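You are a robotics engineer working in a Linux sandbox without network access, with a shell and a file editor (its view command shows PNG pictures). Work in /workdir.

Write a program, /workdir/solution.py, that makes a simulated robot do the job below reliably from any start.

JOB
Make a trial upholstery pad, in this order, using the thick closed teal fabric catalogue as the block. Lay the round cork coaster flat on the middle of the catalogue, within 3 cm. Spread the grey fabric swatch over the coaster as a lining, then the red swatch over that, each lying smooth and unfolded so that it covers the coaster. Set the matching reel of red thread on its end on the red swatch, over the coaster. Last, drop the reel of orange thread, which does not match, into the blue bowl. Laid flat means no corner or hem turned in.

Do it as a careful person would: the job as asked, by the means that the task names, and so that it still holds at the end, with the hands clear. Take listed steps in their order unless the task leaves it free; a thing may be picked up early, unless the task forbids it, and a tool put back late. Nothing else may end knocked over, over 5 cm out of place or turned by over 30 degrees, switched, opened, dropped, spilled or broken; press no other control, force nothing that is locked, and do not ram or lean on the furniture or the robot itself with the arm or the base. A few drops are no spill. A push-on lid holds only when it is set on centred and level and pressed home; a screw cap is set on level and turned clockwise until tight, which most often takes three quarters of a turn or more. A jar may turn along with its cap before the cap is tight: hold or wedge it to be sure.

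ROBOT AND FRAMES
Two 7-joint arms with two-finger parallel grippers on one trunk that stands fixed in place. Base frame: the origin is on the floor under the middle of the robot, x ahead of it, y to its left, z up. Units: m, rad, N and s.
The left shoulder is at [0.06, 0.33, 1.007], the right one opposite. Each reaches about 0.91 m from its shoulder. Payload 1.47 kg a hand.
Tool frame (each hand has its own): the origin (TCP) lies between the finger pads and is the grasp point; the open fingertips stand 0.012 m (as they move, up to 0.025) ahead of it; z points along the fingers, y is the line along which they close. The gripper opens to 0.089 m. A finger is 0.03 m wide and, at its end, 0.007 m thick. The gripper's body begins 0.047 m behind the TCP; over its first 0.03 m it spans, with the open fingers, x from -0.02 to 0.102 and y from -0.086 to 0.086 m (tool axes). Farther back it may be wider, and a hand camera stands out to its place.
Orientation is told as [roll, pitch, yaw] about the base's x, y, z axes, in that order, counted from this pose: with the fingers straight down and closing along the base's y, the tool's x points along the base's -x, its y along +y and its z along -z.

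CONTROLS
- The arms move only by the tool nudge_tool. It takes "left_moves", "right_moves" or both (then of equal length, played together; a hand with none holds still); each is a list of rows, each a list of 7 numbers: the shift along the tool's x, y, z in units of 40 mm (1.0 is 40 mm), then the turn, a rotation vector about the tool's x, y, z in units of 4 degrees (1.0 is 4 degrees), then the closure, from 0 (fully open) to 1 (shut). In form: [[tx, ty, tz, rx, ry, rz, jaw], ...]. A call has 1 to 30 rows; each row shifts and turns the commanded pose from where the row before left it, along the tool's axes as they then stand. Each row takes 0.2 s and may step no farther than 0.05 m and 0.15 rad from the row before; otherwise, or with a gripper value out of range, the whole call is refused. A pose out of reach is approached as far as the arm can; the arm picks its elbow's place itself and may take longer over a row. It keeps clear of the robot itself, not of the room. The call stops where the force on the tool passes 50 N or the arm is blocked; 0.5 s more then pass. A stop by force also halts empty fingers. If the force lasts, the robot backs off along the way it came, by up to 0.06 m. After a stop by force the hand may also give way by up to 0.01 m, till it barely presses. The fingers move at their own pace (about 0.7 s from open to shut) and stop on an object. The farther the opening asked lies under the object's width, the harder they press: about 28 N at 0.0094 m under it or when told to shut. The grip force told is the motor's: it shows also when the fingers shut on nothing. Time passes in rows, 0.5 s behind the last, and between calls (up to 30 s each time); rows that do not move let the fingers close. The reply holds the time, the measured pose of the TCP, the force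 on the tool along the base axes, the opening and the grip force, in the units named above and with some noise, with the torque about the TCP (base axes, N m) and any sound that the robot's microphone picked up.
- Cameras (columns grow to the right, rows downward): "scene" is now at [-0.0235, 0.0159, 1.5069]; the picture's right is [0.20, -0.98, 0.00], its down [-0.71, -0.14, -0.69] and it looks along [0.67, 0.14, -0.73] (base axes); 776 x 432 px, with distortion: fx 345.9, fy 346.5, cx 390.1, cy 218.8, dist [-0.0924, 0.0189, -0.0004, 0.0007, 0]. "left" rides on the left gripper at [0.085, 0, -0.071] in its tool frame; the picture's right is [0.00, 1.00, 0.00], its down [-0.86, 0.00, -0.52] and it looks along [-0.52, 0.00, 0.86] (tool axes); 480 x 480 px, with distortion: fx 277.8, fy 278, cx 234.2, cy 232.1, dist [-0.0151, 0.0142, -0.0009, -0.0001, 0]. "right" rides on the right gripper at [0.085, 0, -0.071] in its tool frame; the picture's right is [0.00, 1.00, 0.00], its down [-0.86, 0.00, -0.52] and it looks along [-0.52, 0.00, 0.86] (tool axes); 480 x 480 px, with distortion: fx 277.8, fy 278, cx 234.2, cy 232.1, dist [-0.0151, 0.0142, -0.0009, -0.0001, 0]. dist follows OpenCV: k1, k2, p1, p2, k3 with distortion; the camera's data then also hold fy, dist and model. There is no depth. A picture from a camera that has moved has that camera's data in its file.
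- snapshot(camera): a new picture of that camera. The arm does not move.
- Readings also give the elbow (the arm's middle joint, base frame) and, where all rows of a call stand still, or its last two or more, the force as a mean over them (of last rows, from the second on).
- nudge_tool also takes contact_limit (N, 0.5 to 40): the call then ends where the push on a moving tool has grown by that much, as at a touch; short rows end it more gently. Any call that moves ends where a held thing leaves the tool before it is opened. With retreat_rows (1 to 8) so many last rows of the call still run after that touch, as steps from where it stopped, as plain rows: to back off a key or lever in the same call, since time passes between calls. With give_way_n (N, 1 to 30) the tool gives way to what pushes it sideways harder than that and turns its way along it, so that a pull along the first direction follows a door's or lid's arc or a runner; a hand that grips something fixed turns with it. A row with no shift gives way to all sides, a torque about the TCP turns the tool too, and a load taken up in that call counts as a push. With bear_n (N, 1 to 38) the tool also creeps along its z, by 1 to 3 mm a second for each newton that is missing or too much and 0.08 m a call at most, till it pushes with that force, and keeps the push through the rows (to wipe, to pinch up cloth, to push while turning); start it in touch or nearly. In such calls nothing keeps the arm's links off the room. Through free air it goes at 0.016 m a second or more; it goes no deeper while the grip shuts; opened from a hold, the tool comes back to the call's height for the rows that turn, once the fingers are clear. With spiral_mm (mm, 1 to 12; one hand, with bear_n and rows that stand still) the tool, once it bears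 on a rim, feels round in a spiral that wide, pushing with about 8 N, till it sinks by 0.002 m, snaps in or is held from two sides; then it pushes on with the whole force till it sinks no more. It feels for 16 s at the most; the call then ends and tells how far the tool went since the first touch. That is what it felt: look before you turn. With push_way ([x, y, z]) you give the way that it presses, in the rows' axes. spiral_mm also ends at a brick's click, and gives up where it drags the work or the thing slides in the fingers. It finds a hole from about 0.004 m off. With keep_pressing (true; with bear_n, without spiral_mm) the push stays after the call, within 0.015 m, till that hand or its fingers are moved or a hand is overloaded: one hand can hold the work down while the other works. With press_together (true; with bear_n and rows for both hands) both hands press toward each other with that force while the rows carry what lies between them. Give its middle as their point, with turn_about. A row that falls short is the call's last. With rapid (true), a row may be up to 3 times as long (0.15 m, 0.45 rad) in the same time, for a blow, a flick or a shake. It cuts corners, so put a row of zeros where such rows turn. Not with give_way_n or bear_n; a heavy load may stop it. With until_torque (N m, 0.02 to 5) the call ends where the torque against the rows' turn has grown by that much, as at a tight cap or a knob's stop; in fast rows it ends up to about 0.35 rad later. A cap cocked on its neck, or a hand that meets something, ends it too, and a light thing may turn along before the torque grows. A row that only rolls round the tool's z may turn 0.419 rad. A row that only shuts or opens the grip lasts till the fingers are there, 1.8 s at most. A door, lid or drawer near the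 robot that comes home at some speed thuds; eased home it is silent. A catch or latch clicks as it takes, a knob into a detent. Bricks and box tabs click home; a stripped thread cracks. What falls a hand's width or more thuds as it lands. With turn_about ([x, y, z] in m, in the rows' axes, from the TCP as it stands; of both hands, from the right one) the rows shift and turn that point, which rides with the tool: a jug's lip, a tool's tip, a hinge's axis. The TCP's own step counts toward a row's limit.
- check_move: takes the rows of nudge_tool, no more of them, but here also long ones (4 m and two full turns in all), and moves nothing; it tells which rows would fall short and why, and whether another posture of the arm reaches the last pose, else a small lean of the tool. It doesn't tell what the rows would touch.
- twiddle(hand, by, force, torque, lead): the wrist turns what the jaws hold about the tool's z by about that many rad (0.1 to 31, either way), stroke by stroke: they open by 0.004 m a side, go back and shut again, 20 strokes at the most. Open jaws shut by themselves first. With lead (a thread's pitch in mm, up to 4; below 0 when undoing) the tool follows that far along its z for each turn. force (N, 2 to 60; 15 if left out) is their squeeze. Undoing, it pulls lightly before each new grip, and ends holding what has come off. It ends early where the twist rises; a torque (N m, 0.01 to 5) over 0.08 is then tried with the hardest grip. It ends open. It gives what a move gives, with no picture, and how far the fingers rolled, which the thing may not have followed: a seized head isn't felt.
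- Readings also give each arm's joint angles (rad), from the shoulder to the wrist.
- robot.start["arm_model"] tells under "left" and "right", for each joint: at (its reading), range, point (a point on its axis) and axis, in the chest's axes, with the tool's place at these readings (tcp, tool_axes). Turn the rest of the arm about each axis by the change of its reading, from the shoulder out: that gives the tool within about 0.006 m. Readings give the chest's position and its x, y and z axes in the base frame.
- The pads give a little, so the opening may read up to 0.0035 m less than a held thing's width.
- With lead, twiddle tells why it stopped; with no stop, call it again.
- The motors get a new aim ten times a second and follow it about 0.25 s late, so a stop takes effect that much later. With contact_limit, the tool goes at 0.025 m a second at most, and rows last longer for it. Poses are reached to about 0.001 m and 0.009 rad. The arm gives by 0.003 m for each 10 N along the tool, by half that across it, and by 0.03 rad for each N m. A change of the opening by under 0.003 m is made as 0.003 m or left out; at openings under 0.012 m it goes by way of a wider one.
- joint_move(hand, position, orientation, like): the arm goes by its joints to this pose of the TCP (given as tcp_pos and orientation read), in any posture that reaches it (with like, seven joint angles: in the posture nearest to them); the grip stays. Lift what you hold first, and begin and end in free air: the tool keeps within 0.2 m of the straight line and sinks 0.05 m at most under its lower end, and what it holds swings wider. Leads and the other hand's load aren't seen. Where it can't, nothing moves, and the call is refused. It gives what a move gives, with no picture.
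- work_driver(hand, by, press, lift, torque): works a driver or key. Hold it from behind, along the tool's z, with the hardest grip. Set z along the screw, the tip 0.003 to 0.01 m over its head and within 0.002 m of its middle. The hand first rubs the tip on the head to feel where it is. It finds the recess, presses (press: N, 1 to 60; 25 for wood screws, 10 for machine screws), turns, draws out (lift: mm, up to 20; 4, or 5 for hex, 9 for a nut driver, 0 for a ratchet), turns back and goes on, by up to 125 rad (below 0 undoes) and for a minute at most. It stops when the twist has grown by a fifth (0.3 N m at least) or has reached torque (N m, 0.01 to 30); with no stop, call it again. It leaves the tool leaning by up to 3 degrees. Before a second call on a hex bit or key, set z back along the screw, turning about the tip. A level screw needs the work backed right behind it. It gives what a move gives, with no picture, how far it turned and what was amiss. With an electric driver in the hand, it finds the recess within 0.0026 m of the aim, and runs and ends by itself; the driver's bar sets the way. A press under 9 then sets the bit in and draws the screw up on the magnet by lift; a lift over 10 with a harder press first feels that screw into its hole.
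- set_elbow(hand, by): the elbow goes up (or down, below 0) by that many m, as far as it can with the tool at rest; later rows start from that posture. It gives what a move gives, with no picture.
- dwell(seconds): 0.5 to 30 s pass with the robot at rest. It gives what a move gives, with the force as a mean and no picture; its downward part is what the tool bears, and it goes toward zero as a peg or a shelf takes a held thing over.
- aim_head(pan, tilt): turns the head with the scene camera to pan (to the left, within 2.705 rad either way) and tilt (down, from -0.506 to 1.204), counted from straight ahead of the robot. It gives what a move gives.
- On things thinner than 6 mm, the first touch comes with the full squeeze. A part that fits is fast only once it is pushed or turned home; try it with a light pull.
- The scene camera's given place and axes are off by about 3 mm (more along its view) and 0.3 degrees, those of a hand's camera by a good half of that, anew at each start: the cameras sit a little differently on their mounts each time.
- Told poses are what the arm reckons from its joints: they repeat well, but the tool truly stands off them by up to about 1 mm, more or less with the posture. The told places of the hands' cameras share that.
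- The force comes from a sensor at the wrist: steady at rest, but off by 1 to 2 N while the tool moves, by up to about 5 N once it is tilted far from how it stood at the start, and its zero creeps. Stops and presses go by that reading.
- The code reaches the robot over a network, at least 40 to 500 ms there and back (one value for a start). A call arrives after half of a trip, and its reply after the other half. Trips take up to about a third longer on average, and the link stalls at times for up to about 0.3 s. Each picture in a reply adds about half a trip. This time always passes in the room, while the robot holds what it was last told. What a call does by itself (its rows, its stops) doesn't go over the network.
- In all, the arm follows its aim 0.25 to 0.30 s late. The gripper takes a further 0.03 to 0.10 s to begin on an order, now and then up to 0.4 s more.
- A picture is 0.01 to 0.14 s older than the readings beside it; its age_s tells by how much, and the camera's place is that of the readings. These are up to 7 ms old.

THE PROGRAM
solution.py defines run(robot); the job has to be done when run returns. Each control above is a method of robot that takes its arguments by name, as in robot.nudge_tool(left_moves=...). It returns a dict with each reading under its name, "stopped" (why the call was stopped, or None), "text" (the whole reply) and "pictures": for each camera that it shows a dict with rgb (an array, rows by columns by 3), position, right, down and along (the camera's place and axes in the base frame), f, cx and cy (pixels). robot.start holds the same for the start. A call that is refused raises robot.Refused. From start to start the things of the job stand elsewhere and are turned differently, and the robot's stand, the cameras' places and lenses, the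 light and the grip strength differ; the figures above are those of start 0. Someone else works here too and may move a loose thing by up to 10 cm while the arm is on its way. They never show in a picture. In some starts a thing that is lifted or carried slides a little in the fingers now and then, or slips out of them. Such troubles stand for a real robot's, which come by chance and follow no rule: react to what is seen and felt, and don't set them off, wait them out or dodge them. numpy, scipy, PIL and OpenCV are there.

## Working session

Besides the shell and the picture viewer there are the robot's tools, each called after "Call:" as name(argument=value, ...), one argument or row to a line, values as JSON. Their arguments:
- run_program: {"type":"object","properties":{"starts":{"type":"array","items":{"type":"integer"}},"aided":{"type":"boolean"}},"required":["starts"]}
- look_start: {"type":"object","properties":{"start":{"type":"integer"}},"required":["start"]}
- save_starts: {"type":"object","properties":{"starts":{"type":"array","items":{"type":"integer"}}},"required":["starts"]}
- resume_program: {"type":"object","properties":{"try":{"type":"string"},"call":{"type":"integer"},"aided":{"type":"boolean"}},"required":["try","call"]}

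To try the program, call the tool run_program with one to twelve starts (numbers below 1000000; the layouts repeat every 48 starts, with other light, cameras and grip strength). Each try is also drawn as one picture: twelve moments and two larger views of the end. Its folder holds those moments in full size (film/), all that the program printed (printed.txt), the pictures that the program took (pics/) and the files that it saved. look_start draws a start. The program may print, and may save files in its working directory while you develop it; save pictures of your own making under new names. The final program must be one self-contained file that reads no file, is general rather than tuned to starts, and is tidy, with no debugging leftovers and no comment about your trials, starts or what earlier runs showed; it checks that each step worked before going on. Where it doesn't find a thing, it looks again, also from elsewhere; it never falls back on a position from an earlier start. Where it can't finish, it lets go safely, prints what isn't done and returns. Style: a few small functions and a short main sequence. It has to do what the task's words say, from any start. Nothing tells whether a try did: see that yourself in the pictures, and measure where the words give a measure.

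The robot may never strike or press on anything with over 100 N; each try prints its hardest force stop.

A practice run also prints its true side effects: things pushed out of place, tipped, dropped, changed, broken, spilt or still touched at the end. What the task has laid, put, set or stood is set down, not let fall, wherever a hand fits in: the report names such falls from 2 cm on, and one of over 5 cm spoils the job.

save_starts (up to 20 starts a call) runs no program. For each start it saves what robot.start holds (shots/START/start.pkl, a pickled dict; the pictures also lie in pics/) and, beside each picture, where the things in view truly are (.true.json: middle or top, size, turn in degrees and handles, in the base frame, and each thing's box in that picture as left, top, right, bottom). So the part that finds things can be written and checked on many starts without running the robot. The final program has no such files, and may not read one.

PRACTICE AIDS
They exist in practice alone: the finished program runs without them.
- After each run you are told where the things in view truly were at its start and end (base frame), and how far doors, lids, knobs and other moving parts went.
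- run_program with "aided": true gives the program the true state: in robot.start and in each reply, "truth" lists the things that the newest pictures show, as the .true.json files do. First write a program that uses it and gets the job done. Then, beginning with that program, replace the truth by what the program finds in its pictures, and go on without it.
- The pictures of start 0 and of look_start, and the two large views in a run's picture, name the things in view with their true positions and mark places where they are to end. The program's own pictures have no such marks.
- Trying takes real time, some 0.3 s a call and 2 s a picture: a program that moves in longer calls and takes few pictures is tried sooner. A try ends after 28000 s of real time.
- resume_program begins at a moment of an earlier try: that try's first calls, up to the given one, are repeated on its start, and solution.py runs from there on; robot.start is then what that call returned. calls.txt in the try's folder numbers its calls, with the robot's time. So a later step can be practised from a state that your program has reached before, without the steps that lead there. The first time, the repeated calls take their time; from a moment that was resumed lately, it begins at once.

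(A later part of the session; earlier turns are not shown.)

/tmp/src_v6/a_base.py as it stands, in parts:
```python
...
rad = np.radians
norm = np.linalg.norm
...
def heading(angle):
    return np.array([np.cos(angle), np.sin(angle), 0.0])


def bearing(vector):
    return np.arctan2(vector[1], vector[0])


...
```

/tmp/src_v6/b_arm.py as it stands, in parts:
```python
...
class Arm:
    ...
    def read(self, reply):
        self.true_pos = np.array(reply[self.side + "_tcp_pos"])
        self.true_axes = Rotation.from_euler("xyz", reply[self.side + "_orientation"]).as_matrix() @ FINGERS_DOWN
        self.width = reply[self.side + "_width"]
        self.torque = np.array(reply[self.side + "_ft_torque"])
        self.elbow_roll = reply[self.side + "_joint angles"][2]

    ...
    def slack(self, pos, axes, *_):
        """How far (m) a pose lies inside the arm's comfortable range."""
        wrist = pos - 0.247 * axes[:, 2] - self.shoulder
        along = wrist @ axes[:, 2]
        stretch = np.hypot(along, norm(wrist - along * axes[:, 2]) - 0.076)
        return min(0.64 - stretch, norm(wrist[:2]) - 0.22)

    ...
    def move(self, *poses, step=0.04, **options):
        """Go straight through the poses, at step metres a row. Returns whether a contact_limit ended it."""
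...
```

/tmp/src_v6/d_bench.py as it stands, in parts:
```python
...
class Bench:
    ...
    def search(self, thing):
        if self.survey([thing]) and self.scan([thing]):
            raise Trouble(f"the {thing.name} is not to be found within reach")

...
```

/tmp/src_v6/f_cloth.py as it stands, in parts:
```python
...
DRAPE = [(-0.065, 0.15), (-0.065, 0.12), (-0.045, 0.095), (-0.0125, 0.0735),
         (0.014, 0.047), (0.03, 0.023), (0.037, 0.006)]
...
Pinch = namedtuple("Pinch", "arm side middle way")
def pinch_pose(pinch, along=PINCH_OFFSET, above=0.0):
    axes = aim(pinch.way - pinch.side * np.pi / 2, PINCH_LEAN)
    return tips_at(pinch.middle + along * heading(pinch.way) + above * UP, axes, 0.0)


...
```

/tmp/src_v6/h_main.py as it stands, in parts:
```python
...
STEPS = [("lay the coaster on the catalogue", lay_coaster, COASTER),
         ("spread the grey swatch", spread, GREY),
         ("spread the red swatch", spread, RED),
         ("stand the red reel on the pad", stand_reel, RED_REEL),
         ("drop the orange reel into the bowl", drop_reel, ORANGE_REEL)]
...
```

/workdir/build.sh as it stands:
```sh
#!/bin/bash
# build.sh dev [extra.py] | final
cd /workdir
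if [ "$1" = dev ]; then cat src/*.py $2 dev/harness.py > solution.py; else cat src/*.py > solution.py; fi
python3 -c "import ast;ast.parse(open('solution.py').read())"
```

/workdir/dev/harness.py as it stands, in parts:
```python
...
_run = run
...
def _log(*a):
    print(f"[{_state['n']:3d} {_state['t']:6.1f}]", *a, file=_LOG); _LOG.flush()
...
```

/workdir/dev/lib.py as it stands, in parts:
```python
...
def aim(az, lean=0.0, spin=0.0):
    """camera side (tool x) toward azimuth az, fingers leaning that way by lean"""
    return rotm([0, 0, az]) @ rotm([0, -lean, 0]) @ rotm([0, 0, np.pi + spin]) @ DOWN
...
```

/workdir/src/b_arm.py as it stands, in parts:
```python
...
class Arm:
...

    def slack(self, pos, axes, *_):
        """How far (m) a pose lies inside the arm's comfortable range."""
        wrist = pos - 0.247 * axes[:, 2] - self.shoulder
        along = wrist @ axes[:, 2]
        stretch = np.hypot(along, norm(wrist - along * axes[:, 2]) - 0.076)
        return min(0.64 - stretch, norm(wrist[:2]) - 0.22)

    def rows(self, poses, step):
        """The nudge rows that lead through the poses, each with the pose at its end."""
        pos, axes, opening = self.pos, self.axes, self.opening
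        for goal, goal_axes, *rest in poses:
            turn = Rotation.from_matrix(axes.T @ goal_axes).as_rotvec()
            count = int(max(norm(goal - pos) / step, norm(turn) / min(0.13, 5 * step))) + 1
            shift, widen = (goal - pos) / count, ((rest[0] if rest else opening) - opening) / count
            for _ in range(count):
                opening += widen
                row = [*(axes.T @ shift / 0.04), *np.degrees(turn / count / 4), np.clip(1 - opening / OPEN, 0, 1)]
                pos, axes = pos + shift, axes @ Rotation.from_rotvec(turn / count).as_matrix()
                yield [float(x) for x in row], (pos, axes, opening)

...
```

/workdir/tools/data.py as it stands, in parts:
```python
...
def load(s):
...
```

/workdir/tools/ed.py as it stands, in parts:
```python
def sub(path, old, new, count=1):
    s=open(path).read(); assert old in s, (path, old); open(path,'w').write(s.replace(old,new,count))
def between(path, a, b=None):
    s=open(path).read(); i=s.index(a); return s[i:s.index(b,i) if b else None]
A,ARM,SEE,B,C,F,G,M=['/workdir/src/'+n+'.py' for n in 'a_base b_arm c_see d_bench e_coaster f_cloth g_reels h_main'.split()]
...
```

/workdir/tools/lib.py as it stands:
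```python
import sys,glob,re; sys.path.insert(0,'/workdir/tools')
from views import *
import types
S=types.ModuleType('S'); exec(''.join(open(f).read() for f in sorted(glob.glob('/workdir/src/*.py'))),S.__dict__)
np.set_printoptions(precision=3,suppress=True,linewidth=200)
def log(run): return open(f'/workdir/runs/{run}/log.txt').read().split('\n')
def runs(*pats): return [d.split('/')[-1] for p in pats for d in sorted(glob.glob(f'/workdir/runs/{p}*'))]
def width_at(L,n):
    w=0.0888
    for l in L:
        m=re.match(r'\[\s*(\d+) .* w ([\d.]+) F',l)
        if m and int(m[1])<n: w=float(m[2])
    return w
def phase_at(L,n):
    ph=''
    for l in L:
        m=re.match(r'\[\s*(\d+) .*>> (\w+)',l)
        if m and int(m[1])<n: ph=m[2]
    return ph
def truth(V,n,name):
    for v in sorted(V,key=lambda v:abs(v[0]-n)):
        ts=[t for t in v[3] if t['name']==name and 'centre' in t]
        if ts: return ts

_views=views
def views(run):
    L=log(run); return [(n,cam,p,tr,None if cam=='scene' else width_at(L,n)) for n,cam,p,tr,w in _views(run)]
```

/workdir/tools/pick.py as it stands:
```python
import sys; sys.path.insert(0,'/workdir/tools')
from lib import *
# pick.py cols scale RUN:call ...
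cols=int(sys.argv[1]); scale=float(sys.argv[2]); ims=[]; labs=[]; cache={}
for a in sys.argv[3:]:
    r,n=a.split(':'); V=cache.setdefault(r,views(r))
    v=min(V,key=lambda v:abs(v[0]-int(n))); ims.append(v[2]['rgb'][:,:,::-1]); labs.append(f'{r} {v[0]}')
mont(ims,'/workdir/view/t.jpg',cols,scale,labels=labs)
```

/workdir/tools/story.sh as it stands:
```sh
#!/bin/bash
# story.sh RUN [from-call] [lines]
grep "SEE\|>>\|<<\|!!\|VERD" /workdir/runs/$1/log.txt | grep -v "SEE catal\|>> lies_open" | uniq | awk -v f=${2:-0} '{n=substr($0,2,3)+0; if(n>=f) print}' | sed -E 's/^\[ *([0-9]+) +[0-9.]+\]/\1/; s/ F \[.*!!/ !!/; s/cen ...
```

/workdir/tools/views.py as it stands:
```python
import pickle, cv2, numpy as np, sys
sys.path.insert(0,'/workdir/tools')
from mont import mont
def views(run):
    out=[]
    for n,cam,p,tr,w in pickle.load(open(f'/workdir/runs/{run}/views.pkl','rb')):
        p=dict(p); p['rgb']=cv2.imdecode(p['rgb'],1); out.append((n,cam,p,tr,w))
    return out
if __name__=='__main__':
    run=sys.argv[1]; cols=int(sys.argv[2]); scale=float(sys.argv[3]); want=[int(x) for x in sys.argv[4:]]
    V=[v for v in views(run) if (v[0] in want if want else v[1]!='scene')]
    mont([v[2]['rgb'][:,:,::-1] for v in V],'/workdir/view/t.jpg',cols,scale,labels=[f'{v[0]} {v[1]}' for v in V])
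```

View /workdir/runs/050_start146/film.png

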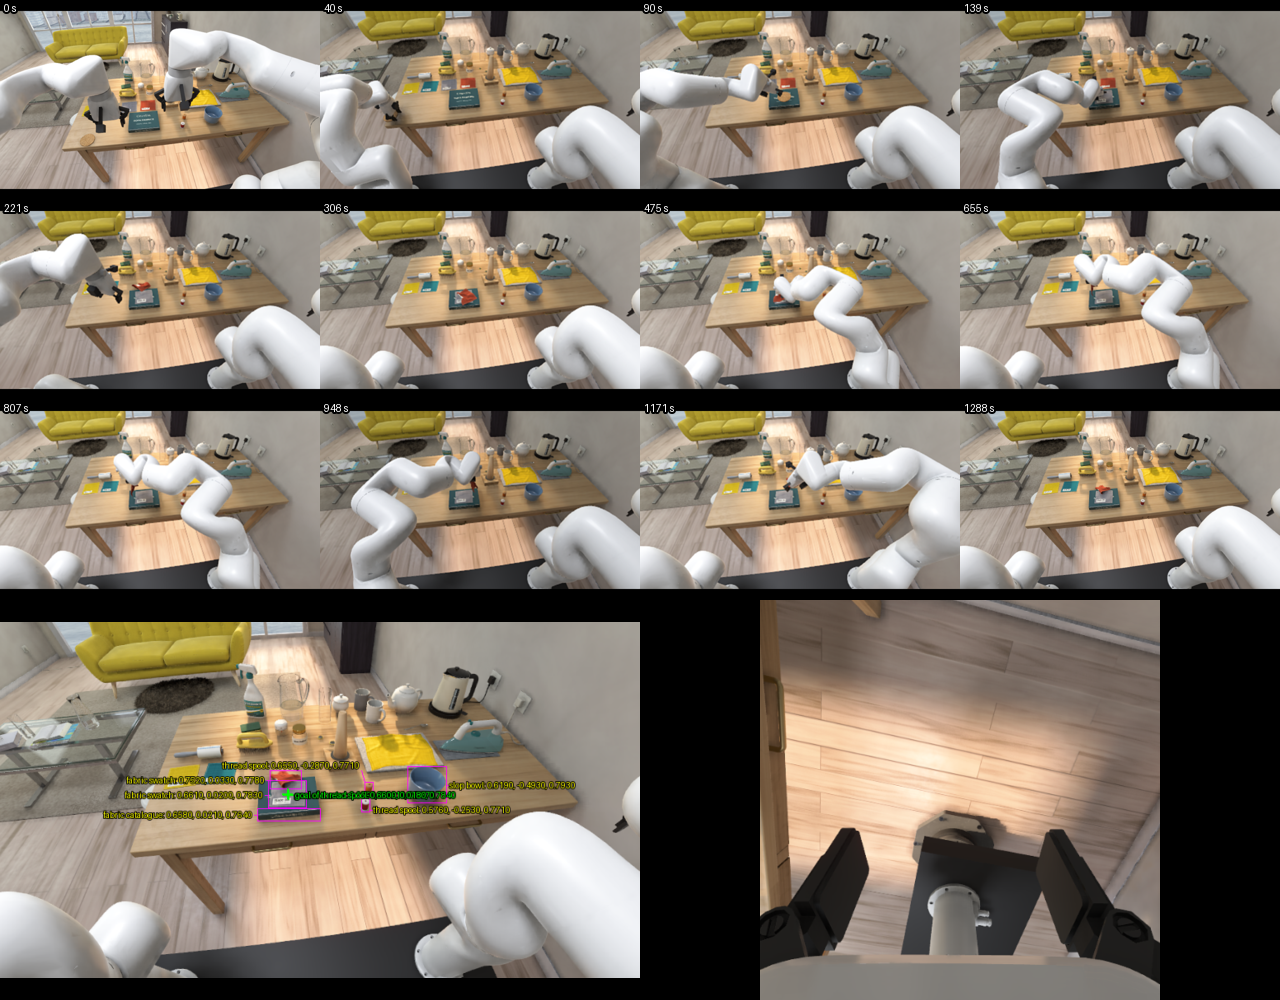

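```bash
cd /workdir && python3 tools/pick.py 3 0.9 050_start146:89 050_start146:97 050_start146:104 050_start146:129 050_start146:154 050_start146:168; sed -n '/^\[ 8[1-9]\|^\[ 9[0-9]\|^\[10[0-9]/p' runs/050_start146/log.txt | cut -c1-220 | head -70
```

```text
[ 81  149.4] SEE grey swatch 0.92 ok [0.661 0.021 0.778] -1 err [1. 1.] centre=[0.66, 0.02, 0.783] lies_open=1.0 top_z=0.788
[ 81  149.4] SEE grey swatch 0.92 ok [0.661 0.021 0.778] -1 err [1. 1.] centre=[0.66, 0.02, 0.783] lies_open=1.0 top_z=0.788
[ 81  149.4] >> lies_open 
[ 81  149.4] << lies_open True
[ 81  149.4] >> persist red swatch
[ 82  151.8]   nudge l [0.396 0.156 1.08 ] w 0.0888 F [-0.5 -0.4  0.1] q [ 0.8 -0.5 -0.3  2.2 -0.2  1.2  0.1] el 1.29  
[ 83  154.7]   joint l [0.238 0.666 1.079] w 0.0888 F [-0.2  0.   0.3] q [-1.1 -0.5  0.   2.2  0.   1.2 -0. ] el 1.29  
[ 84  156.6]   joint r [ 0.408 -0.483  1.08 ] w 0.0888 F [-0.1  0.4  0. ] q [-0.4 -0.5 -0.   2.2 -0.   1.2  0. ] el 1.29  
[ 85  159.2]   joint r [ 0.388 -0.138  1.08 ] w 0.0888 F [0.1 0.5 0. ] q [ 0.5 -0.5  0.   2.2  0.   1.2 -0. ] el 1.29  
[ 86  160.8]   nudge r [ 0.539 -0.049  0.995] w 0.0888 F [0.  0.3 0.3] q [ 0.5 -0.   0.   2.2  0.   0.4  0. ] el 1.3  
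[ 87  160.8] SEE catalogue 0.91 ok [0.659 0.021 0.75 ] -91 err [1. 0.] centre=[0.658, 0.021, 0.764] tilt=0
[ 87  160.8] SEE catalogue 0.91 ok [0.659 0.021 0.75 ] -91 err [1. 0.] centre=[0.658, 0.021, 0.764] tilt=0
[ 88  163.9]   nudge r [ 0.708 -0.076  0.918] w 0.0888 F [-0.1  0.   0.1] q [ 0.4  0.5 -0.   1.9  0.   0.1 -0. ] el 1.24  
[ 89  163.9] SEE red swatch 0.68 ok [ 0.845 -0.02   0.75 ] -3 err [-1.  1.] centre=[0.846, -0.021, 0.751] lies_open=1.0 top_z=0.752
[ 89  163.9] SEE red swatch 0.68 ok [ 0.845 -0.02   0.75 ] -3 err [-1.  1.] centre=[0.846, -0.021, 0.751] lies_open=1.0 top_z=0.752
[ 89  163.9] >> lies_open 
[ 89  163.9] << lies_open True
[ 89  163.9] >> reach_for_hem 
[ 90  166.3]   nudge r [ 0.841 -0.059  0.824] w 0.0268 F [ 0.2  0.3 -0.1] q [ 0.5  1.2 -0.4  0.8  0.1  0.6  0.5] el 1.07 {'T': array([-0.05,  0.02, -0.04])} 
[ 91  170.3]   nudge r [ 0.841 -0.058  0.781] w 0.0268 F [0.1 0.3 0.5] q [ 0.5  1.3 -0.4  0.8  0.1  0.5  0.5] el 1.04 {'contact_limit': 2.0, 'T': array([-0.06,  0.01, -0.04])} 
[ 92  172.2]   nudge r [ 0.842 -0.058  0.78 ] w 0.0268 F [-1.7 -0.5  7.5] q [ 0.5  1.3 -0.4  0.8  0.   0.5  0.6] el 1.04 {'bear_n': 8.0, 'T': array([-0.18,  0.06, -0.05])} 
[ 93  173.0]   nudge r [ 0.842 -0.057  0.78 ] w 0.0268 F [-1.6 -0.7  8.1] q [ 0.5  1.3 -0.4  0.8  0.   0.5  0.6] el 1.03 {'T': array([-0.12,  0.09, -0.04])} 
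[ 94  174.8]   nudge r [ 0.842 -0.057  0.78 ] w 0.0268 F [-1.7 -0.6  7.6] q [ 0.5  1.3 -0.4  0.8  0.   0.5  0.6] el 1.03 {'bear_n': 8.0, 'T': array([-0.13,  0.04, -0.04])} 
[ 95  175.6]   nudge r [ 0.842 -0.057  0.78 ] w 0.0271 F [-1.7 -0.6  8.5] q [ 0.5  1.3 -0.4  0.8  0.   0.6  0.6] el 1.03 {'T': array([-0.1 ,  0.06, -0.04])} 
[ 96  177.5]   nudge r [ 0.842 -0.057  0.78 ] w 0.0268 F [-1.6 -0.2  7.9] q [ 0.5  1.3 -0.4  0.8  0.   0.6  0.5] el 1.03 {'bear_n': 8.0, 'T': array([-0.06,  0.07, -0.04])} 
[ 97  177.5] SEE red swatch 0.50 ok [ 0.848 -0.021  0.75 ] -2 err [ 1. -1.] centre=[0.847, -0.02, 0.751] lies_open=1.0 top_z=0.752
[ 97  177.5] >> pinch_up 
[ 98  180.9]   nudge r [ 0.843 -0.057  0.78 ] w 0.0043 F [ 0.2 -0.6  7.8] q [ 0.5  1.3 -0.4  0.8  0.   0.5  0.6] el 1.03 {'bear_n': 8.0, 'T': array([-0.12, -0.03, -0.04])} 
[ 99  184.1]   nudge r [ 0.841 -0.024  0.884] w 0.0024 F [-0.2  0.1  0.2] q [ 0.5  1.4 -0.3  0.3  0.   0.9  0.6] el 1.01  !! right hand out of reach, approached as far as the arm can: row 7 (row 7: the arm is stretched; 
[ 99  184.1] >> drape_over_coaster 
[100  187.2]   nudge r [0.659 0.084 0.963] w 0.0024 F [0.1 0.1 0.1] q [ 1.   0.6 -0.5  1.4 -0.2  0.7  0.9] el 1.21  
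[101  187.2] SEE catalogue 0.59 ok [0.662 0.024 0.75 ] -92 err [4. 3.] centre=[0.658, 0.021, 0.764] tilt=0
[101  187.2] >> drape 
[102  188.4]   nudge r [0.659 0.085 0.963] w 0.0024 F [0.  0.1 0.2] q [ 1.   0.6 -0.5  1.4 -0.2  0.7  0.9] el 1.21  
[103  193.2]   nudge r [ 0.657 -0.018  0.819] w 0.0029 F [-0.2  0.   1.5] q [ 1.   0.7 -0.5  1.8 -0.2  0.2  0.9] el 1.2  
[104  193.2] SEE red swatch 0.45 NO [ 0.646 -0.013  0.778] 103 err [-11. -26.] centre=[0.657, 0.013, 0.798] lies_open=0.57 top_z=0.832
[105  197.5]   nudge r [0.659 0.085 0.963] w 0.0024 F [-0.2  0.5  0.1] q [ 1.   0.6 -0.5  1.4 -0.2  0.7  0.9] el 1.21  
[105  197.5] << drape_over_coaster False
[105  197.5] >> put_back 
[105  197.5] >> drape 
[106  199.9]   nudge r [0.791 0.056 0.939] w 0.0024 F [-0.1  0.5  0.3] q [ 0.6  1.2 -0.3  0.4 -0.   1.   0.7] el 1.05  !! right hand out of reach, approached as far as the arm can: row 8 (row 8: the arm is stretched; sho
[107  200.8]   nudge r [0.791 0.056 0.938] w 0.0024 F [0.  0.5 0.3] q [ 0.6  1.3 -0.3  0.4 -0.   1.   0.7] el 1.05  !! right hand out of reach, approached as far as the arm can: row 1 (row 1: the arm is stretched; short 
[107  200.8] >> release_and_pat 
[108  203.0]   nudge r [0.792 0.056 0.938] w 0.0396 F [-0.2  0.3  0.5] q [ 0.6  1.3 -0.3  0.4 -0.   1.   0.7] el 1.05  
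[109  204.0]   nudge r [0.79  0.055 0.952] w 0.0396 F [0.1 0.2 0.2] q [ 0.6  1.2 -0.3  0.4 -0.   1.   0.7] el 1.05  !! right hand out of reach, approached as far as the arm can: row 2 (row 2: the arm is stretched; short 
```

View /workdir/view/t.jpg

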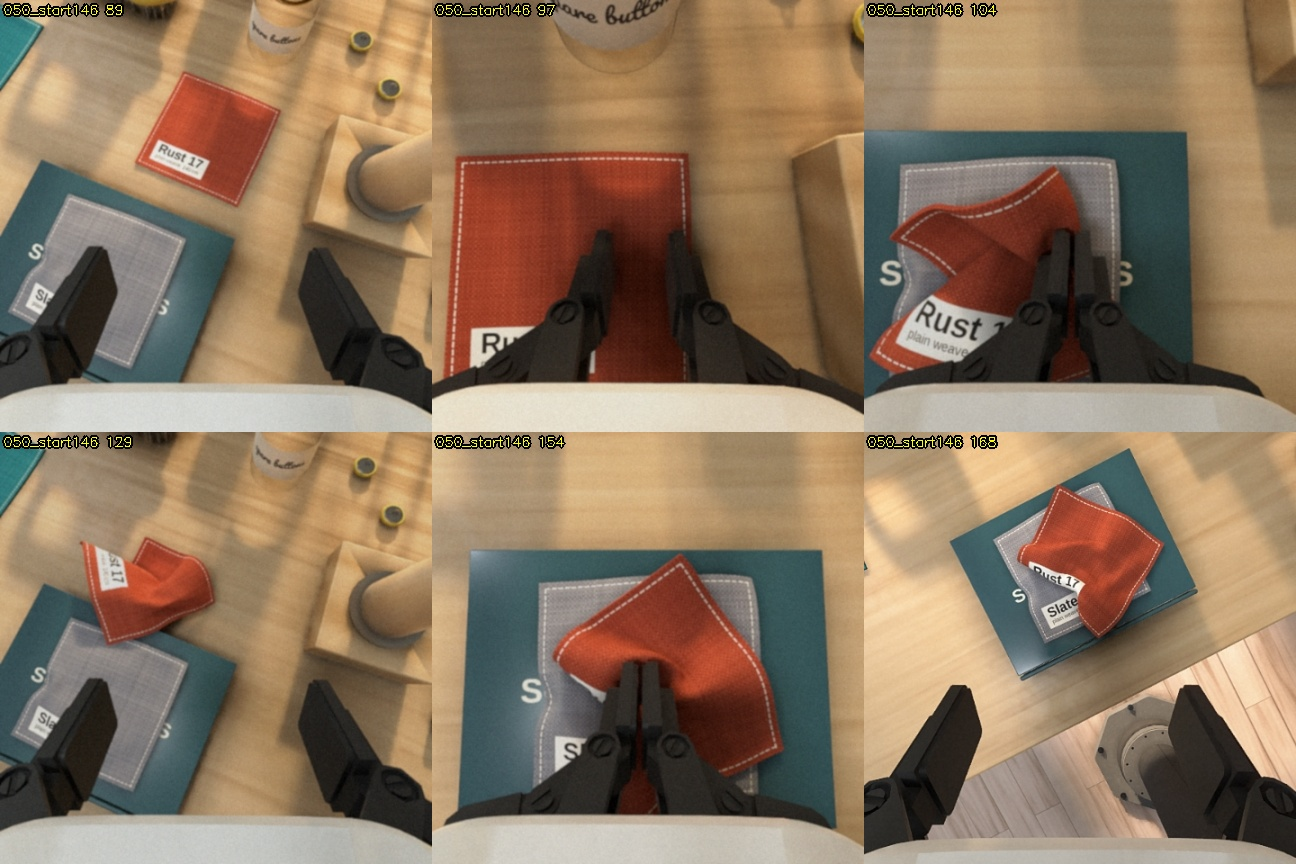

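```bash
cd /workdir && cat > tools/liftstat.py <<'E'
import re,glob,sys
rows=[]
for f in sorted(glob.glob('/workdir/runs/0[345]*/log.txt')):
    L=open(f).read().split('\n')
    if any('injected' in l and 'swatch' in l for l in L): continue
    first={}
    for i,l in enumerate(L):
        m=re.search(r'>> persist (\w+ swatch)',l)
        if m: cur=m.group(1)
        if '>> pinch_up' in l and cur not in first:
            first[cur]=1
            seg=L[i+1:i+20]
            try:
                j=[k for k,s in enumerate(seg) if '>> drape_over' in s][0]
            except IndexError: continue
            lift=seg[j-1]; bear=seg[j-2]
            p=lambda s:[float(x) for x in re.search(r'nudge \w \[([^\]]*)\]',s).group(1).split()]
            try: dz=p(lift)[2]-p(bear)[2]
            except Exception: continue
            see=[s for s in seg if 'SEE '+cur in s]
            if not see: continue
            o=re.search(r'lies_open=([\d.]+) top_z=([\d.]+)',see[0]); sc=re.search(r'swatch ([\d.]+)',see[0])
            if not o: continue
            rows.append((f.split('/')[3],cur,round(dz,3),'reach' in lift,float(o.group(1)),float(o.group(2)),float(sc.group(1)),p(bear)))
print(len(rows),'first pinches')
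print('short lifts:')
for r in rows:
    if r[3]: print('  ',r)
print('curled:')
for r in rows:
    if r[4]<0.85: print('  ',r)
E
python3 tools/liftstat.py; grep -l "out of reach" runs/04[3-9]*/log.txt runs/050*/log.txt | while read f; do echo $f $(grep -c "out of reach" $f); done
```

```text
130 first pinches
short lifts:
   ('036_start40', 'red swatch', 0.109, True, 0.83, 0.811, 0.53, [0.843, -0.059, 0.782])
   ('049_start136', 'red swatch', 0.122, True, 0.61, 0.835, 0.45, [0.842, -0.061, 0.779])
   ('049_start140', 'red swatch', 0.111, True, 1.0, 0.789, 0.66, [0.842, -0.06, 0.78])
   ('050_start146', 'red swatch', 0.104, True, 0.57, 0.832, 0.45, [0.843, -0.057, 0.78])
curled:
   ('036_start1', 'grey swatch', 0.141, False, 0.78, 0.828, 0.73, [0.747, 0.128, 0.78])
   ('036_start22', 'red swatch', 0.14, False, 0.67, 0.833, 0.48, [0.741, -0.064, 0.78])
   ('036_start40', 'red swatch', 0.109, True, 0.83, 0.811, 0.53, [0.843, -0.059, 0.782])
   ('043_start112', 'grey swatch', 0.139, False, 0.79, 0.814, 0.52, [0.796, 0.077, 0.78])
   ('043_start117', 'red swatch', 0.14, False, 0.82, 0.824, 0.53, [0.795, -0.11, 0.78])
   ('043_start118', 'red swatch', 0.14, False, 0.84, 0.813, 0.62, [0.742, -0.061, 0.78])
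   ('048_start128', 'grey swatch', 0.137, False, 0.62, 0.81, 0.54, [0.796, 0.129, 0.78])
   ('048_start129', 'grey swatch', 0.14, False, 0.76, 0.813, 0.46, [0.796, 0.127, 0.78])
   ('048_start131', 'red swatch', 0.14, False, 0.58, 0.844, 0.44, [0.793, -0.109, 0.781])
   ('049_start136', 'red swatch', 0.122, True, 0.61, 0.835, 0.45, [0.842, -0.061, 0.779])
   ('050_start146', 'red swatch', 0.104, True, 0.57, 0.832, 0.45, [0.843, -0.057, 0.78])
runs/043_start102/log.txt 2
runs/043_start117/log.txt 1
runs/048_start128/log.txt 12
runs/049_start136/log.txt 5
runs/049_start140/log.txt 1
runs/050_start146/log.txt 29
```

```bash
cd /workdir && for r in 036_start1 036_start22 036_start40 043_start112 043_start117 043_start118 048_start128 048_start129 048_start131 049_start136 049_start128; do echo "== $r $(grep -o 'VERDICT [A-Z]*' runs/$r/log.txt)"; tools/story.sh $r 1 400 | grep -A1 '>> drape \|put_back\|drape_over_coaster [TF]' | grep 'SEE\|put_back\|drape_over_coaster [TF]' | grep -v "SEE coaster" | awk '{ if ($2=="SEE") printf "%s:%s %s %s %s | ", $1,$3,$5,$(NF-1),$NF; else printf "%s %s | ", $3,$4 }' | cut -c1-420; echo; done
```

```text
== 036_start1 VERDICT GOOD
58:grey 0.73 o0.78 t0.828 | 62:grey 0.70 o0.78 t0.83 | drape_over_coaster True | 92:red 0.61 o0.95 t0.8 | 96:red 0.62 o1.0 t0.789 | drape_over_coaster True | 

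== 036_start22 VERDICT BAD
89:grey 0.73 o0.98 t0.794 | 93:grey 0.78 o1.0 t0.79 | drape_over_coaster True | 120:red 0.48 o0.67 t0.833 | drape_over_coaster False | put_back  | 150:red 0.72 o0.87 t0.802 | 154:red 0.72 o0.87 t0.802 | drape_over_coaster True | 

== 036_start40 VERDICT GOOD
60:grey 0.72 o0.95 t0.798 | drape_over_coaster True | 94:red 0.53 o0.83 t0.811 | 98:red 0.52 o1.0 t0.788 | 102:red 0.54 o1.0 t0.788 | drape_over_coaster True | put_back  | 152:red 0.61 o0.88 t0.803 | 156:red 0.62 o1.0 t0.788 | drape_over_coaster True | 

== 043_start112 VERDICT GOOD
64:grey 0.52 o0.79 t0.814 | 68:grey 0.58 o0.81 t0.813 | drape_over_coaster True | 97:red 0.62 o0.9 t0.808 | 101:red 0.62 o0.9 t0.808 | drape_over_coaster True | 

== 043_start117 VERDICT GOOD
65:grey 0.77 o0.92 t0.799 | 69:grey 0.76 o0.91 t0.798 | drape_over_coaster True | 103:red 0.53 o0.82 t0.824 | 107:red 0.51 o0.99 t0.79 | 111:red 0.55 o0.99 t0.79 | drape_over_coaster True | 

== 043_start118 VERDICT GOOD
68:grey 0.69 o0.93 t0.802 | 72:grey 0.68 o0.93 t0.802 | drape_over_coaster True | 99:red 0.62 o0.84 t0.813 | 103:red 0.55 o0.81 t0.809 | 107:red 0.63 o0.87 t0.807 | 111:red 0.63 o1.0 t0.787 | drape_over_coaster True | 

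== 048_start128 VERDICT BAD
67:grey 0.54 o0.62 t0.81 | drape_over_coaster True | put_back  | 118:grey 0.62 o0.75 t0.804 | 122:grey 0.62 o0.77 t0.804 | drape_over_coaster True | put_back  | 165:grey 0.61 o0.74 t0.81 | 169:grey 0.61 o0.72 t0.811 | drape_over_coaster True | put_back  | 218:grey 0.59 o0.66 t0.811 | 222:grey 0.60 o0.67 t0.811 | drape_over_coaster True | put_back  | 271:grey 0.57 o0.64 t0.814 | 275:grey 0.56 o0.66 t0.817 | drape_over

== 048_start129 VERDICT GOOD
67:grey 0.46 o0.76 t0.813 | drape_over_coaster False | put_back  | 97:grey 0.73 o0.88 t0.804 | drape_over_coaster True | 131:red 0.58 o0.92 t0.802 | 135:red 0.60 o1.0 t0.789 | drape_over_coaster True | 

== 048_start131 VERDICT GOOD
67:grey 0.74 o0.92 t0.802 | 71:grey 0.73 o0.91 t0.802 | drape_over_coaster True | 102:red 0.44 o0.58 t0.844 | drape_over_coaster False | put_back  | 132:red 0.62 o0.89 t0.803 | 136:red 0.62 o1.0 t0.789 | drape_over_coaster True | 

== 049_start136 VERDICT GOOD
65:grey 0.75 o0.94 t0.801 | 69:grey 0.75 o0.95 t0.801 | drape_over_coaster True | 102:red 0.45 o0.61 t0.835 | drape_over_coaster False | put_back  | 136:red 0.64 o0.86 t0.81 | 140:red 0.65 o0.86 t0.809 | drape_over_coaster True | 

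== 049_start128 VERDICT GOOD
76:grey 0.61 o0.89 t0.8 | 80:grey 0.59 o0.84 t0.804 | drape_over_coaster True | put_back  | 130:grey 0.65 o0.81 t0.825 | 134:grey 0.67 o0.82 t0.825 | drape_over_coaster True | 165:red 0.64 o0.99 t0.79 | drape_over_coaster True | 
```

```bash
cd /workdir && cat tools/lib.py tools/ed.py; ./build.sh final; cat > /tmp/t.py <<'E'
import sys; sys.path.insert(0,'/workdir')
import numpy as np, solution as S
class A(S.Arm):
    def __init__(s,sign): s.sign=sign; s.shoulder=np.array([0.06,0.33*sign,1.007])
r=A(-1)
for p in ([0.841,-0.024,0.884],[0.791,0.056,0.939],[0.79,0.055,0.952],[0.842,-0.057,0.78]):
    print(p, round(r.slack(np.array(p),S.aim(S.rad(-2),S.rad(35))),4))
P=S.Pinch(r,-1,np.array([0.846,-0.021,0.75]),S.rad(-92))
for pt in [(0.04,0),(-0.01,0.15)]+S.DRAPE:
    pose=S.pinch_pose(P,*pt); print(pt,pose[0].round(3),round(r.slack(*pose),4))
E
python3 /tmp/t.py; grep -h "out of reach" runs/04[3-9]*/log.txt | cut -c1-260 | head -24
```

```text
import sys,glob,re; sys.path.insert(0,'/workdir/tools')
from views import *
import types
S=types.ModuleType('S'); exec(''.join(open(f).read() for f in sorted(glob.glob('/workdir/src/*.py'))),S.__dict__)
np.set_printoptions(precision=3,suppress=True,linewidth=200)
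def log(run): return open(f'/workdir/runs/{run}/log.txt').read().split('\n')
def runs(*pats): return [d.split('/')[-1] for p in pats for d in sorted(glob.glob(f'/workdir/runs/{p}*'))]
def width_at(L,n):
    w=0.0888
    for l in L:
        m=re.match(r'\[\s*(\d+) .* w ([\d.]+) F',l)
        if m and int(m[1])<n: w=float(m[2])
    return w
def phase_at(L,n):
    ph=''
    for l in L:
        m=re.match(r'\[\s*(\d+) .*>> (\w+)',l)
        if m and int(m[1])<n: ph=m[2]
    return ph
def truth(V,n,name):
    for v in sorted(V,key=lambda v:abs(v[0]-n)):
        ts=[t for t in v[3] if t['name']==name and 'centre' in t]
        if ts: return ts

_views=views
def views(run):
    L=log(run); return [(n,cam,p,tr,None if cam=='scene' else width_at(L,n)) for n,cam,p,tr,w in _views(run)]
def sub(path, old, new, count=1):
    s=open(path).read(); assert old in s, (path, old); open(path,'w').write(s.replace(old,new,count))
def between(path, a, b=None):
    s=open(path).read(); i=s.index(a); return s[i:s.index(b,i) if b else None]
A,ARM,SEE,B,C,F,G,M=['/workdir/src/'+n+'.py' for n in 'a_base b_arm c_see d_bench e_coaster f_cloth g_reels h_main'.split()]
H='/workdir/dev/harness.py'
[0.841, -0.024, 0.884] -0.007
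[0.791, 0.056, 0.939] -0.008
[0.79, 0.055, 0.952] -0.0087
[0.842, -0.057, 0.78] 0.0037
(0.04, 0) [ 0.843 -0.061  0.779] 0.0042
(-0.01, 0.15) [ 0.845 -0.011  0.929] -0.0202
(-0.065, 0.15) [0.847 0.044 0.929] -0.0474
(-0.065, 0.12) [0.847 0.044 0.899] -0.0442
(-0.045, 0.095) [0.846 0.024 0.874] -0.0323
(-0.0125, 0.0735) [ 0.845 -0.008  0.852] -0.0157
(0.014, 0.047) [ 0.844 -0.035  0.826] -0.0038
(0.03, 0.023) [ 0.843 -0.051  0.802] 0.002
(0.037, 0.006) [ 0.843 -0.058  0.785] 0.0036
[145  321.0]   nudge r [0.562 0.221 0.83 ] w 0.0275 F [0.2 0.1 0.3] q [ 1.2  1.5 -1.   0.4  0.2  1.4  1.6] el 1.0  !! right hand out of reach, approached as far as the arm can: row 5 (row 5: the arm is stretched; short by 0.01 m and 0.017 rad)
[150  330.1]   nudge r [0.563 0.22  0.889] w 0.0695 F [ 0.3 -0.1  0.3] q [ 1.2  1.4 -0.9  0.4  0.   1.4  1.5] el 1.03  !! right hand out of reach, approached as far as the arm can: row 5 (row 5: the arm is stretched; short by 0.01 m and 0.0 rad)
[165  313.4]   nudge r [ 0.534 -0.015  0.903] w 0.0696 F [0.2 0.2 0. ] q [-2.5 -0.2  3.1  2.4 -0.3 -0.1  0.2] el 1.29  !! right hand out of reach, approached as far as the arm can: row 5 (row 5: joint 3 at its end (1 is at the shoulder); short by 0.004 m and 0
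[189  350.9]   nudge l [0.769 0.121 0.935] w 0.0029 F [-1.6  0.  -0.4] q [ 0.1  1.2 -0.2  0.3  0.8  1.5 -1.5] el 1.06  !! left hand out of reach, approached as far as the arm can: row 13 (row 13: the arm is stretched; short by 0.013 m and 0.0 rad)
[190  351.8]   nudge l [0.77  0.122 0.934] w 0.0029 F [-1.2 -0.2 -1. ] q [ 0.1  1.2 -0.2  0.3  0.8  1.5 -1.5] el 1.05  !! left hand out of reach, approached as far as the arm can: row 1 (row 1: the arm is stretched; short by 0.009 m and 0.0 rad)
[192  355.1]   nudge l [0.767 0.123 0.948] w 0.04 F [-1.1 -0.3 -0.6] q [ 0.1  1.2 -0.1  0.4  0.7  1.5 -1.5] el 1.07  !! left hand out of reach, approached as far as the arm can: row 2 (row 2: the arm is stretched; short by 0.016 m and 0.0 rad)
[196  361.5]   nudge l [0.768 0.123 0.952] w 0.0449 F [-1.4 -0.1 -0.8] q [ 0.1  1.2 -0.1  0.4  0.7  1.5 -1.5] el 1.07  !! left hand out of reach, approached as far as the arm can: row 2 (row 2: the arm is stretched; short by 0.021 m and 0.0 rad)
[293  551.1]   nudge l [0.767 0.114 0.934] w 0.0033 F [-1.4 -0.4 -0.7] q [ 0.2  1.2 -0.7  0.4  1.3  1.6 -1.6] el 1.06  !! left hand out of reach, approached as far as the arm can: row 13 (row 13: the arm is stretched; short by 0.02 m and 0.0 rad)
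[294  552.2]   nudge l [0.768 0.113 0.932] w 0.0033 F [-1.2 -0.4 -0.9] q [ 0.2  1.2 -0.7  0.4  1.3  1.6 -1.6] el 1.06  !! left hand out of reach, approached as far as the arm can: row 1 (row 1: the arm is stretched; short by 0.009 m and 0.0 rad)
[296  555.3]   nudge l [0.766 0.115 0.947] w 0.04 F [-1.3 -0.4 -0.8] q [ 0.2  1.2 -0.7  0.4  1.2  1.6 -1.6] el 1.07  !! left hand out of reach, approached as far as the arm can: row 2 (row 2: the arm is stretched; short by 0.016 m and 0.0 rad)
[300  562.8]   nudge l [0.766 0.115 0.957] w 0.0592 F [-1.2 -0.4 -0.7] q [ 0.1  1.2  0.4  0.3  0.2  1.5 -1.4] el 1.06  !! left hand out of reach, approached as far as the arm can: row 3 (row 3: the arm is stretched; short by 0.028 m and 0.0 rad)
[350  655.8]   nudge l [0.804 0.06  0.928] w 0.002 F [ 0.5 -1.6 -1.9] q [ 0.5  1.2  0.1  0.5 -0.6  1.2  1.1] el 1.07  !! left hand out of reach, approached as far as the arm can: row 14 (row 14: the arm is stretched; short by 0.005 m and 0.0 rad)
[351  656.8]   nudge l [0.806 0.059 0.927] w 0.002 F [ 0.8 -1.3 -1.9] q [ 0.5  1.2  0.1  0.4 -0.6  1.2  1.1] el 1.05  !! left hand out of reach, approached as far as the arm can: row 1 (row 1: the arm is stretched; short by 0.008 m and 0.0 rad)
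[353  660.1]   nudge l [0.803 0.061 0.941] w 0.04 F [ 0.9 -1.5 -1.7] q [ 0.5  1.2  0.1  0.4 -0.6  1.3  1.1] el 1.06  !! left hand out of reach, approached as far as the arm can: row 2 (row 2: the arm is stretched; short by 0.016 m and 0.0 rad)
[357  667.0]   nudge l [0.803 0.06  0.952] w 0.0592 F [ 0.8 -1.2 -1.5] q [ 0.5  1.2 -0.2  0.4 -0.3  1.2  1.1] el 1.06  !! left hand out of reach, approached as far as the arm can: row 3 (row 3: the arm is stretched; short by 0.027 m and 0.0 rad)
[ 97  200.1]   nudge r [ 0.839 -0.019  0.901] w 0.0024 F [-0.2 -0.1 -0.2] q [ 0.5  1.3 -0.4  0.4  0.1  0.9  0.5] el 1.03  !! right hand out of reach, approached as far as the arm can: row 8 (row 8: the arm is stretched; short by 0.02 m and 0.0 rad)
[104  219.1]   nudge r [0.796 0.053 0.935] w 0.0024 F [-0.2 -0.7  0.8] q [ 0.6  1.2 -0.3  0.4 -0.   1.   0.6] el 1.05  !! right hand out of reach, approached as far as the arm can: row 13 (row 13: the arm is stretched; short by 0.011 m and 0.0 rad)
[105  220.4]   nudge r [0.797 0.052 0.932] w 0.0024 F [-0.3  0.2  0.1] q [ 0.6  1.2 -0.3  0.5 -0.   0.9  0.6] el 1.06  !! right hand out of reach, approached as far as the arm can: row 1 (row 1: the arm is stretched; short by 0.007 m and 0.0 rad)
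[107  223.5]   nudge r [0.794 0.051 0.955] w 0.0403 F [-0.3 -0.1  0.3] q [ 0.6  1.2 -0.4  0.4 -0.   1.   0.6] el 1.07  !! right hand out of reach, approached as far as the arm can: row 2 (row 2: the arm is stretched; short by 0.008 m and 0.0 rad)
[111  230.3]   nudge r [0.794 0.05  0.957] w 0.0592 F [ 0.3  0.  -0.4] q [ 0.6  1.2 -0.3  0.4 -0.   1.   0.6] el 1.06  !! right hand out of reach, approached as far as the arm can: row 3 (row 3: the arm is stretched; short by 0.027 m and 0.0 rad)
[122  219.1]   nudge r [ 0.84  -0.023  0.891] w 0.0024 F [ 0.1 -0.1 -0.1] q [ 0.5  1.3 -0.4  0.4  0.1  0.9  0.5] el 1.03  !! right hand out of reach, approached as far as the arm can: row 7 (row 7: the arm is stretched; short by 0.01 m and 0.0 rad)
```

```bash
cd /workdir && cat > /tmp/e.py <<'E'
import sys; sys.path.insert(0,'/workdir/tools')
from ed import *
sub(ARM, between(ARM,'    def slack(','    def rows('), '''    def wrist(self, pos, axes):
        """Where the wrist is from the shoulder, and how much farther the arm could stretch."""
        wrist = pos - 0.247 * axes[:, 2] - self.shoulder
        along = wrist @ axes[:, 2]
        return wrist, 0.64 - np.hypot(along, norm(wrist - along * axes[:, 2]) - 0.076)

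    def slack(self, pos, axes, *_):
        """How far (m) a pose lies inside the arm's comfortable range."""
        wrist, spare = self.wrist(pos, axes)
        return min(spare, norm(wrist[:2]) - 0.22)

    def within_reach(self, pos, axes):
        """The position, drawn in towards the shoulder if the arm is too short for it."""
        wrist, spare = self.wrist(pos, axes)
        return pos + min(spare + 0.002, 0) * heading(bearing(wrist))

''')
sub(ARM, '''            turn = Rotation.from_matrix(axes.T @ goal_axes).as_rotvec()
''','''            goal = self.within_reach(goal, goal_axes)
            turn = Rotation.from_matrix(axes.T @ goal_axes).as_rotvec()
''')
E
python3 /tmp/e.py && ./build.sh dev && grep -n "slack(" src/*.py; grep -c . runs/050_start146/calls.txt; sed -n '95,106p' runs/050_start146/calls.txt | cut -c1-140
```

```text
src/b_arm.py:39:    def slack(self, pos, axes, *_):
src/d_bench.py:72:        slack = min(arm.slack(*pose) for pose in poses)
src/g_reels.py:139:        if arm.slack(end, axes) > 0:
641
95 175.6 s nudge_tool
96 177.5 s nudge_tool
97 177.5 s snapshot
98 180.9 s nudge_tool
99 184.1 s nudge_tool
100 187.2 s nudge_tool
101 187.2 s snapshot
102 188.4 s nudge_tool
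103 193.2 s nudge_tool
104 193.3 s snapshot
105 197.5 s nudge_tool
106 199.9 s nudge_tool
```

```bash
cd /workdir && sed -n 1,200p dev/harness.py | grep -n "_experiment\|_wrap\|globals()" | head; cat > dev/force_back.py <<'E'

# dev only: every swatch goes back to its old place once
def _experiment(robot):
    g = globals(); real = g['drape_over_coaster']; done = set()
    def once(bench, thing, pinch):
        if thing.name in done: return real(bench, thing, pinch)
        done.add(thing.name)
        pinch.arm.move(pinch_pose(pinch, *DRAPE[0]), step=0.02)
        _log('!!!! forced put-back')
        return False
    g['drape_over_coaster'] = once
    STEPS[3:] = []
    _run(robot)
E
./build.sh dev dev/force_back.py; python3 - <<'E'
import json,glob,re
out=[]
for n in range(48):
    f=glob.glob(f'/workdir/shots/{n}/pics/*scene*.true.json')
    if not f: continue
    t=json.load(open(f[0])); t=t if isinstance(t,list) else t.get('things',t)
    sw=[x for x in t if 'swatch' in x.get('name','')]
    out.append((n,[tuple(round(v,2) for v in (x.get('centre') or x.get('middle'))[:2]) for x in sw]))
for o in out:
    if o[1] and o[1][0][0]>0.82: print(o)
E
```

```text
46:    fn = globals()[name]
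58:    globals()[name] = wrapped
59:for _n in ('reach_for_hem push_coaster drag_coaster scoop_coaster set_coaster_down pinch_up drape drape_over_coaster release_and_pat lies_open peel_off put_back take_reel take_toppled_reel take_upturned_reel upper_end grasp carry_reel persist' + ' ' + globals().get('_EXTRA', '')).split():
60:    if _n in globals(): _trace(_n)
78:    try: globals().get('_experiment', _run)(_Spy(robot))
81:    try: globals().get("_verdict", _verdict_full)(_Spy(robot))
(2, [(0.85, 0.14), (0.85, -0.02)])
(5, [(0.85, 0.04), (0.85, -0.12)])
(7, [(0.85, 0.09), (0.85, -0.07)])
(8, [(0.85, 0.09), (0.85, -0.07)])
(10, [(0.85, 0.09), (0.85, -0.07)])
(11, [(0.85, 0.04), (0.85, -0.12)])
(12, [(0.85, 0.04), (0.85, -0.12)])
(19, [(0.85, 0.04), (0.85, -0.12)])
(40, [(0.85, 0.14), (0.85, -0.02)])
(42, [(0.85, 0.09), (0.85, -0.07)])
(44, [(0.85, 0.14), (0.85, -0.02)])
```

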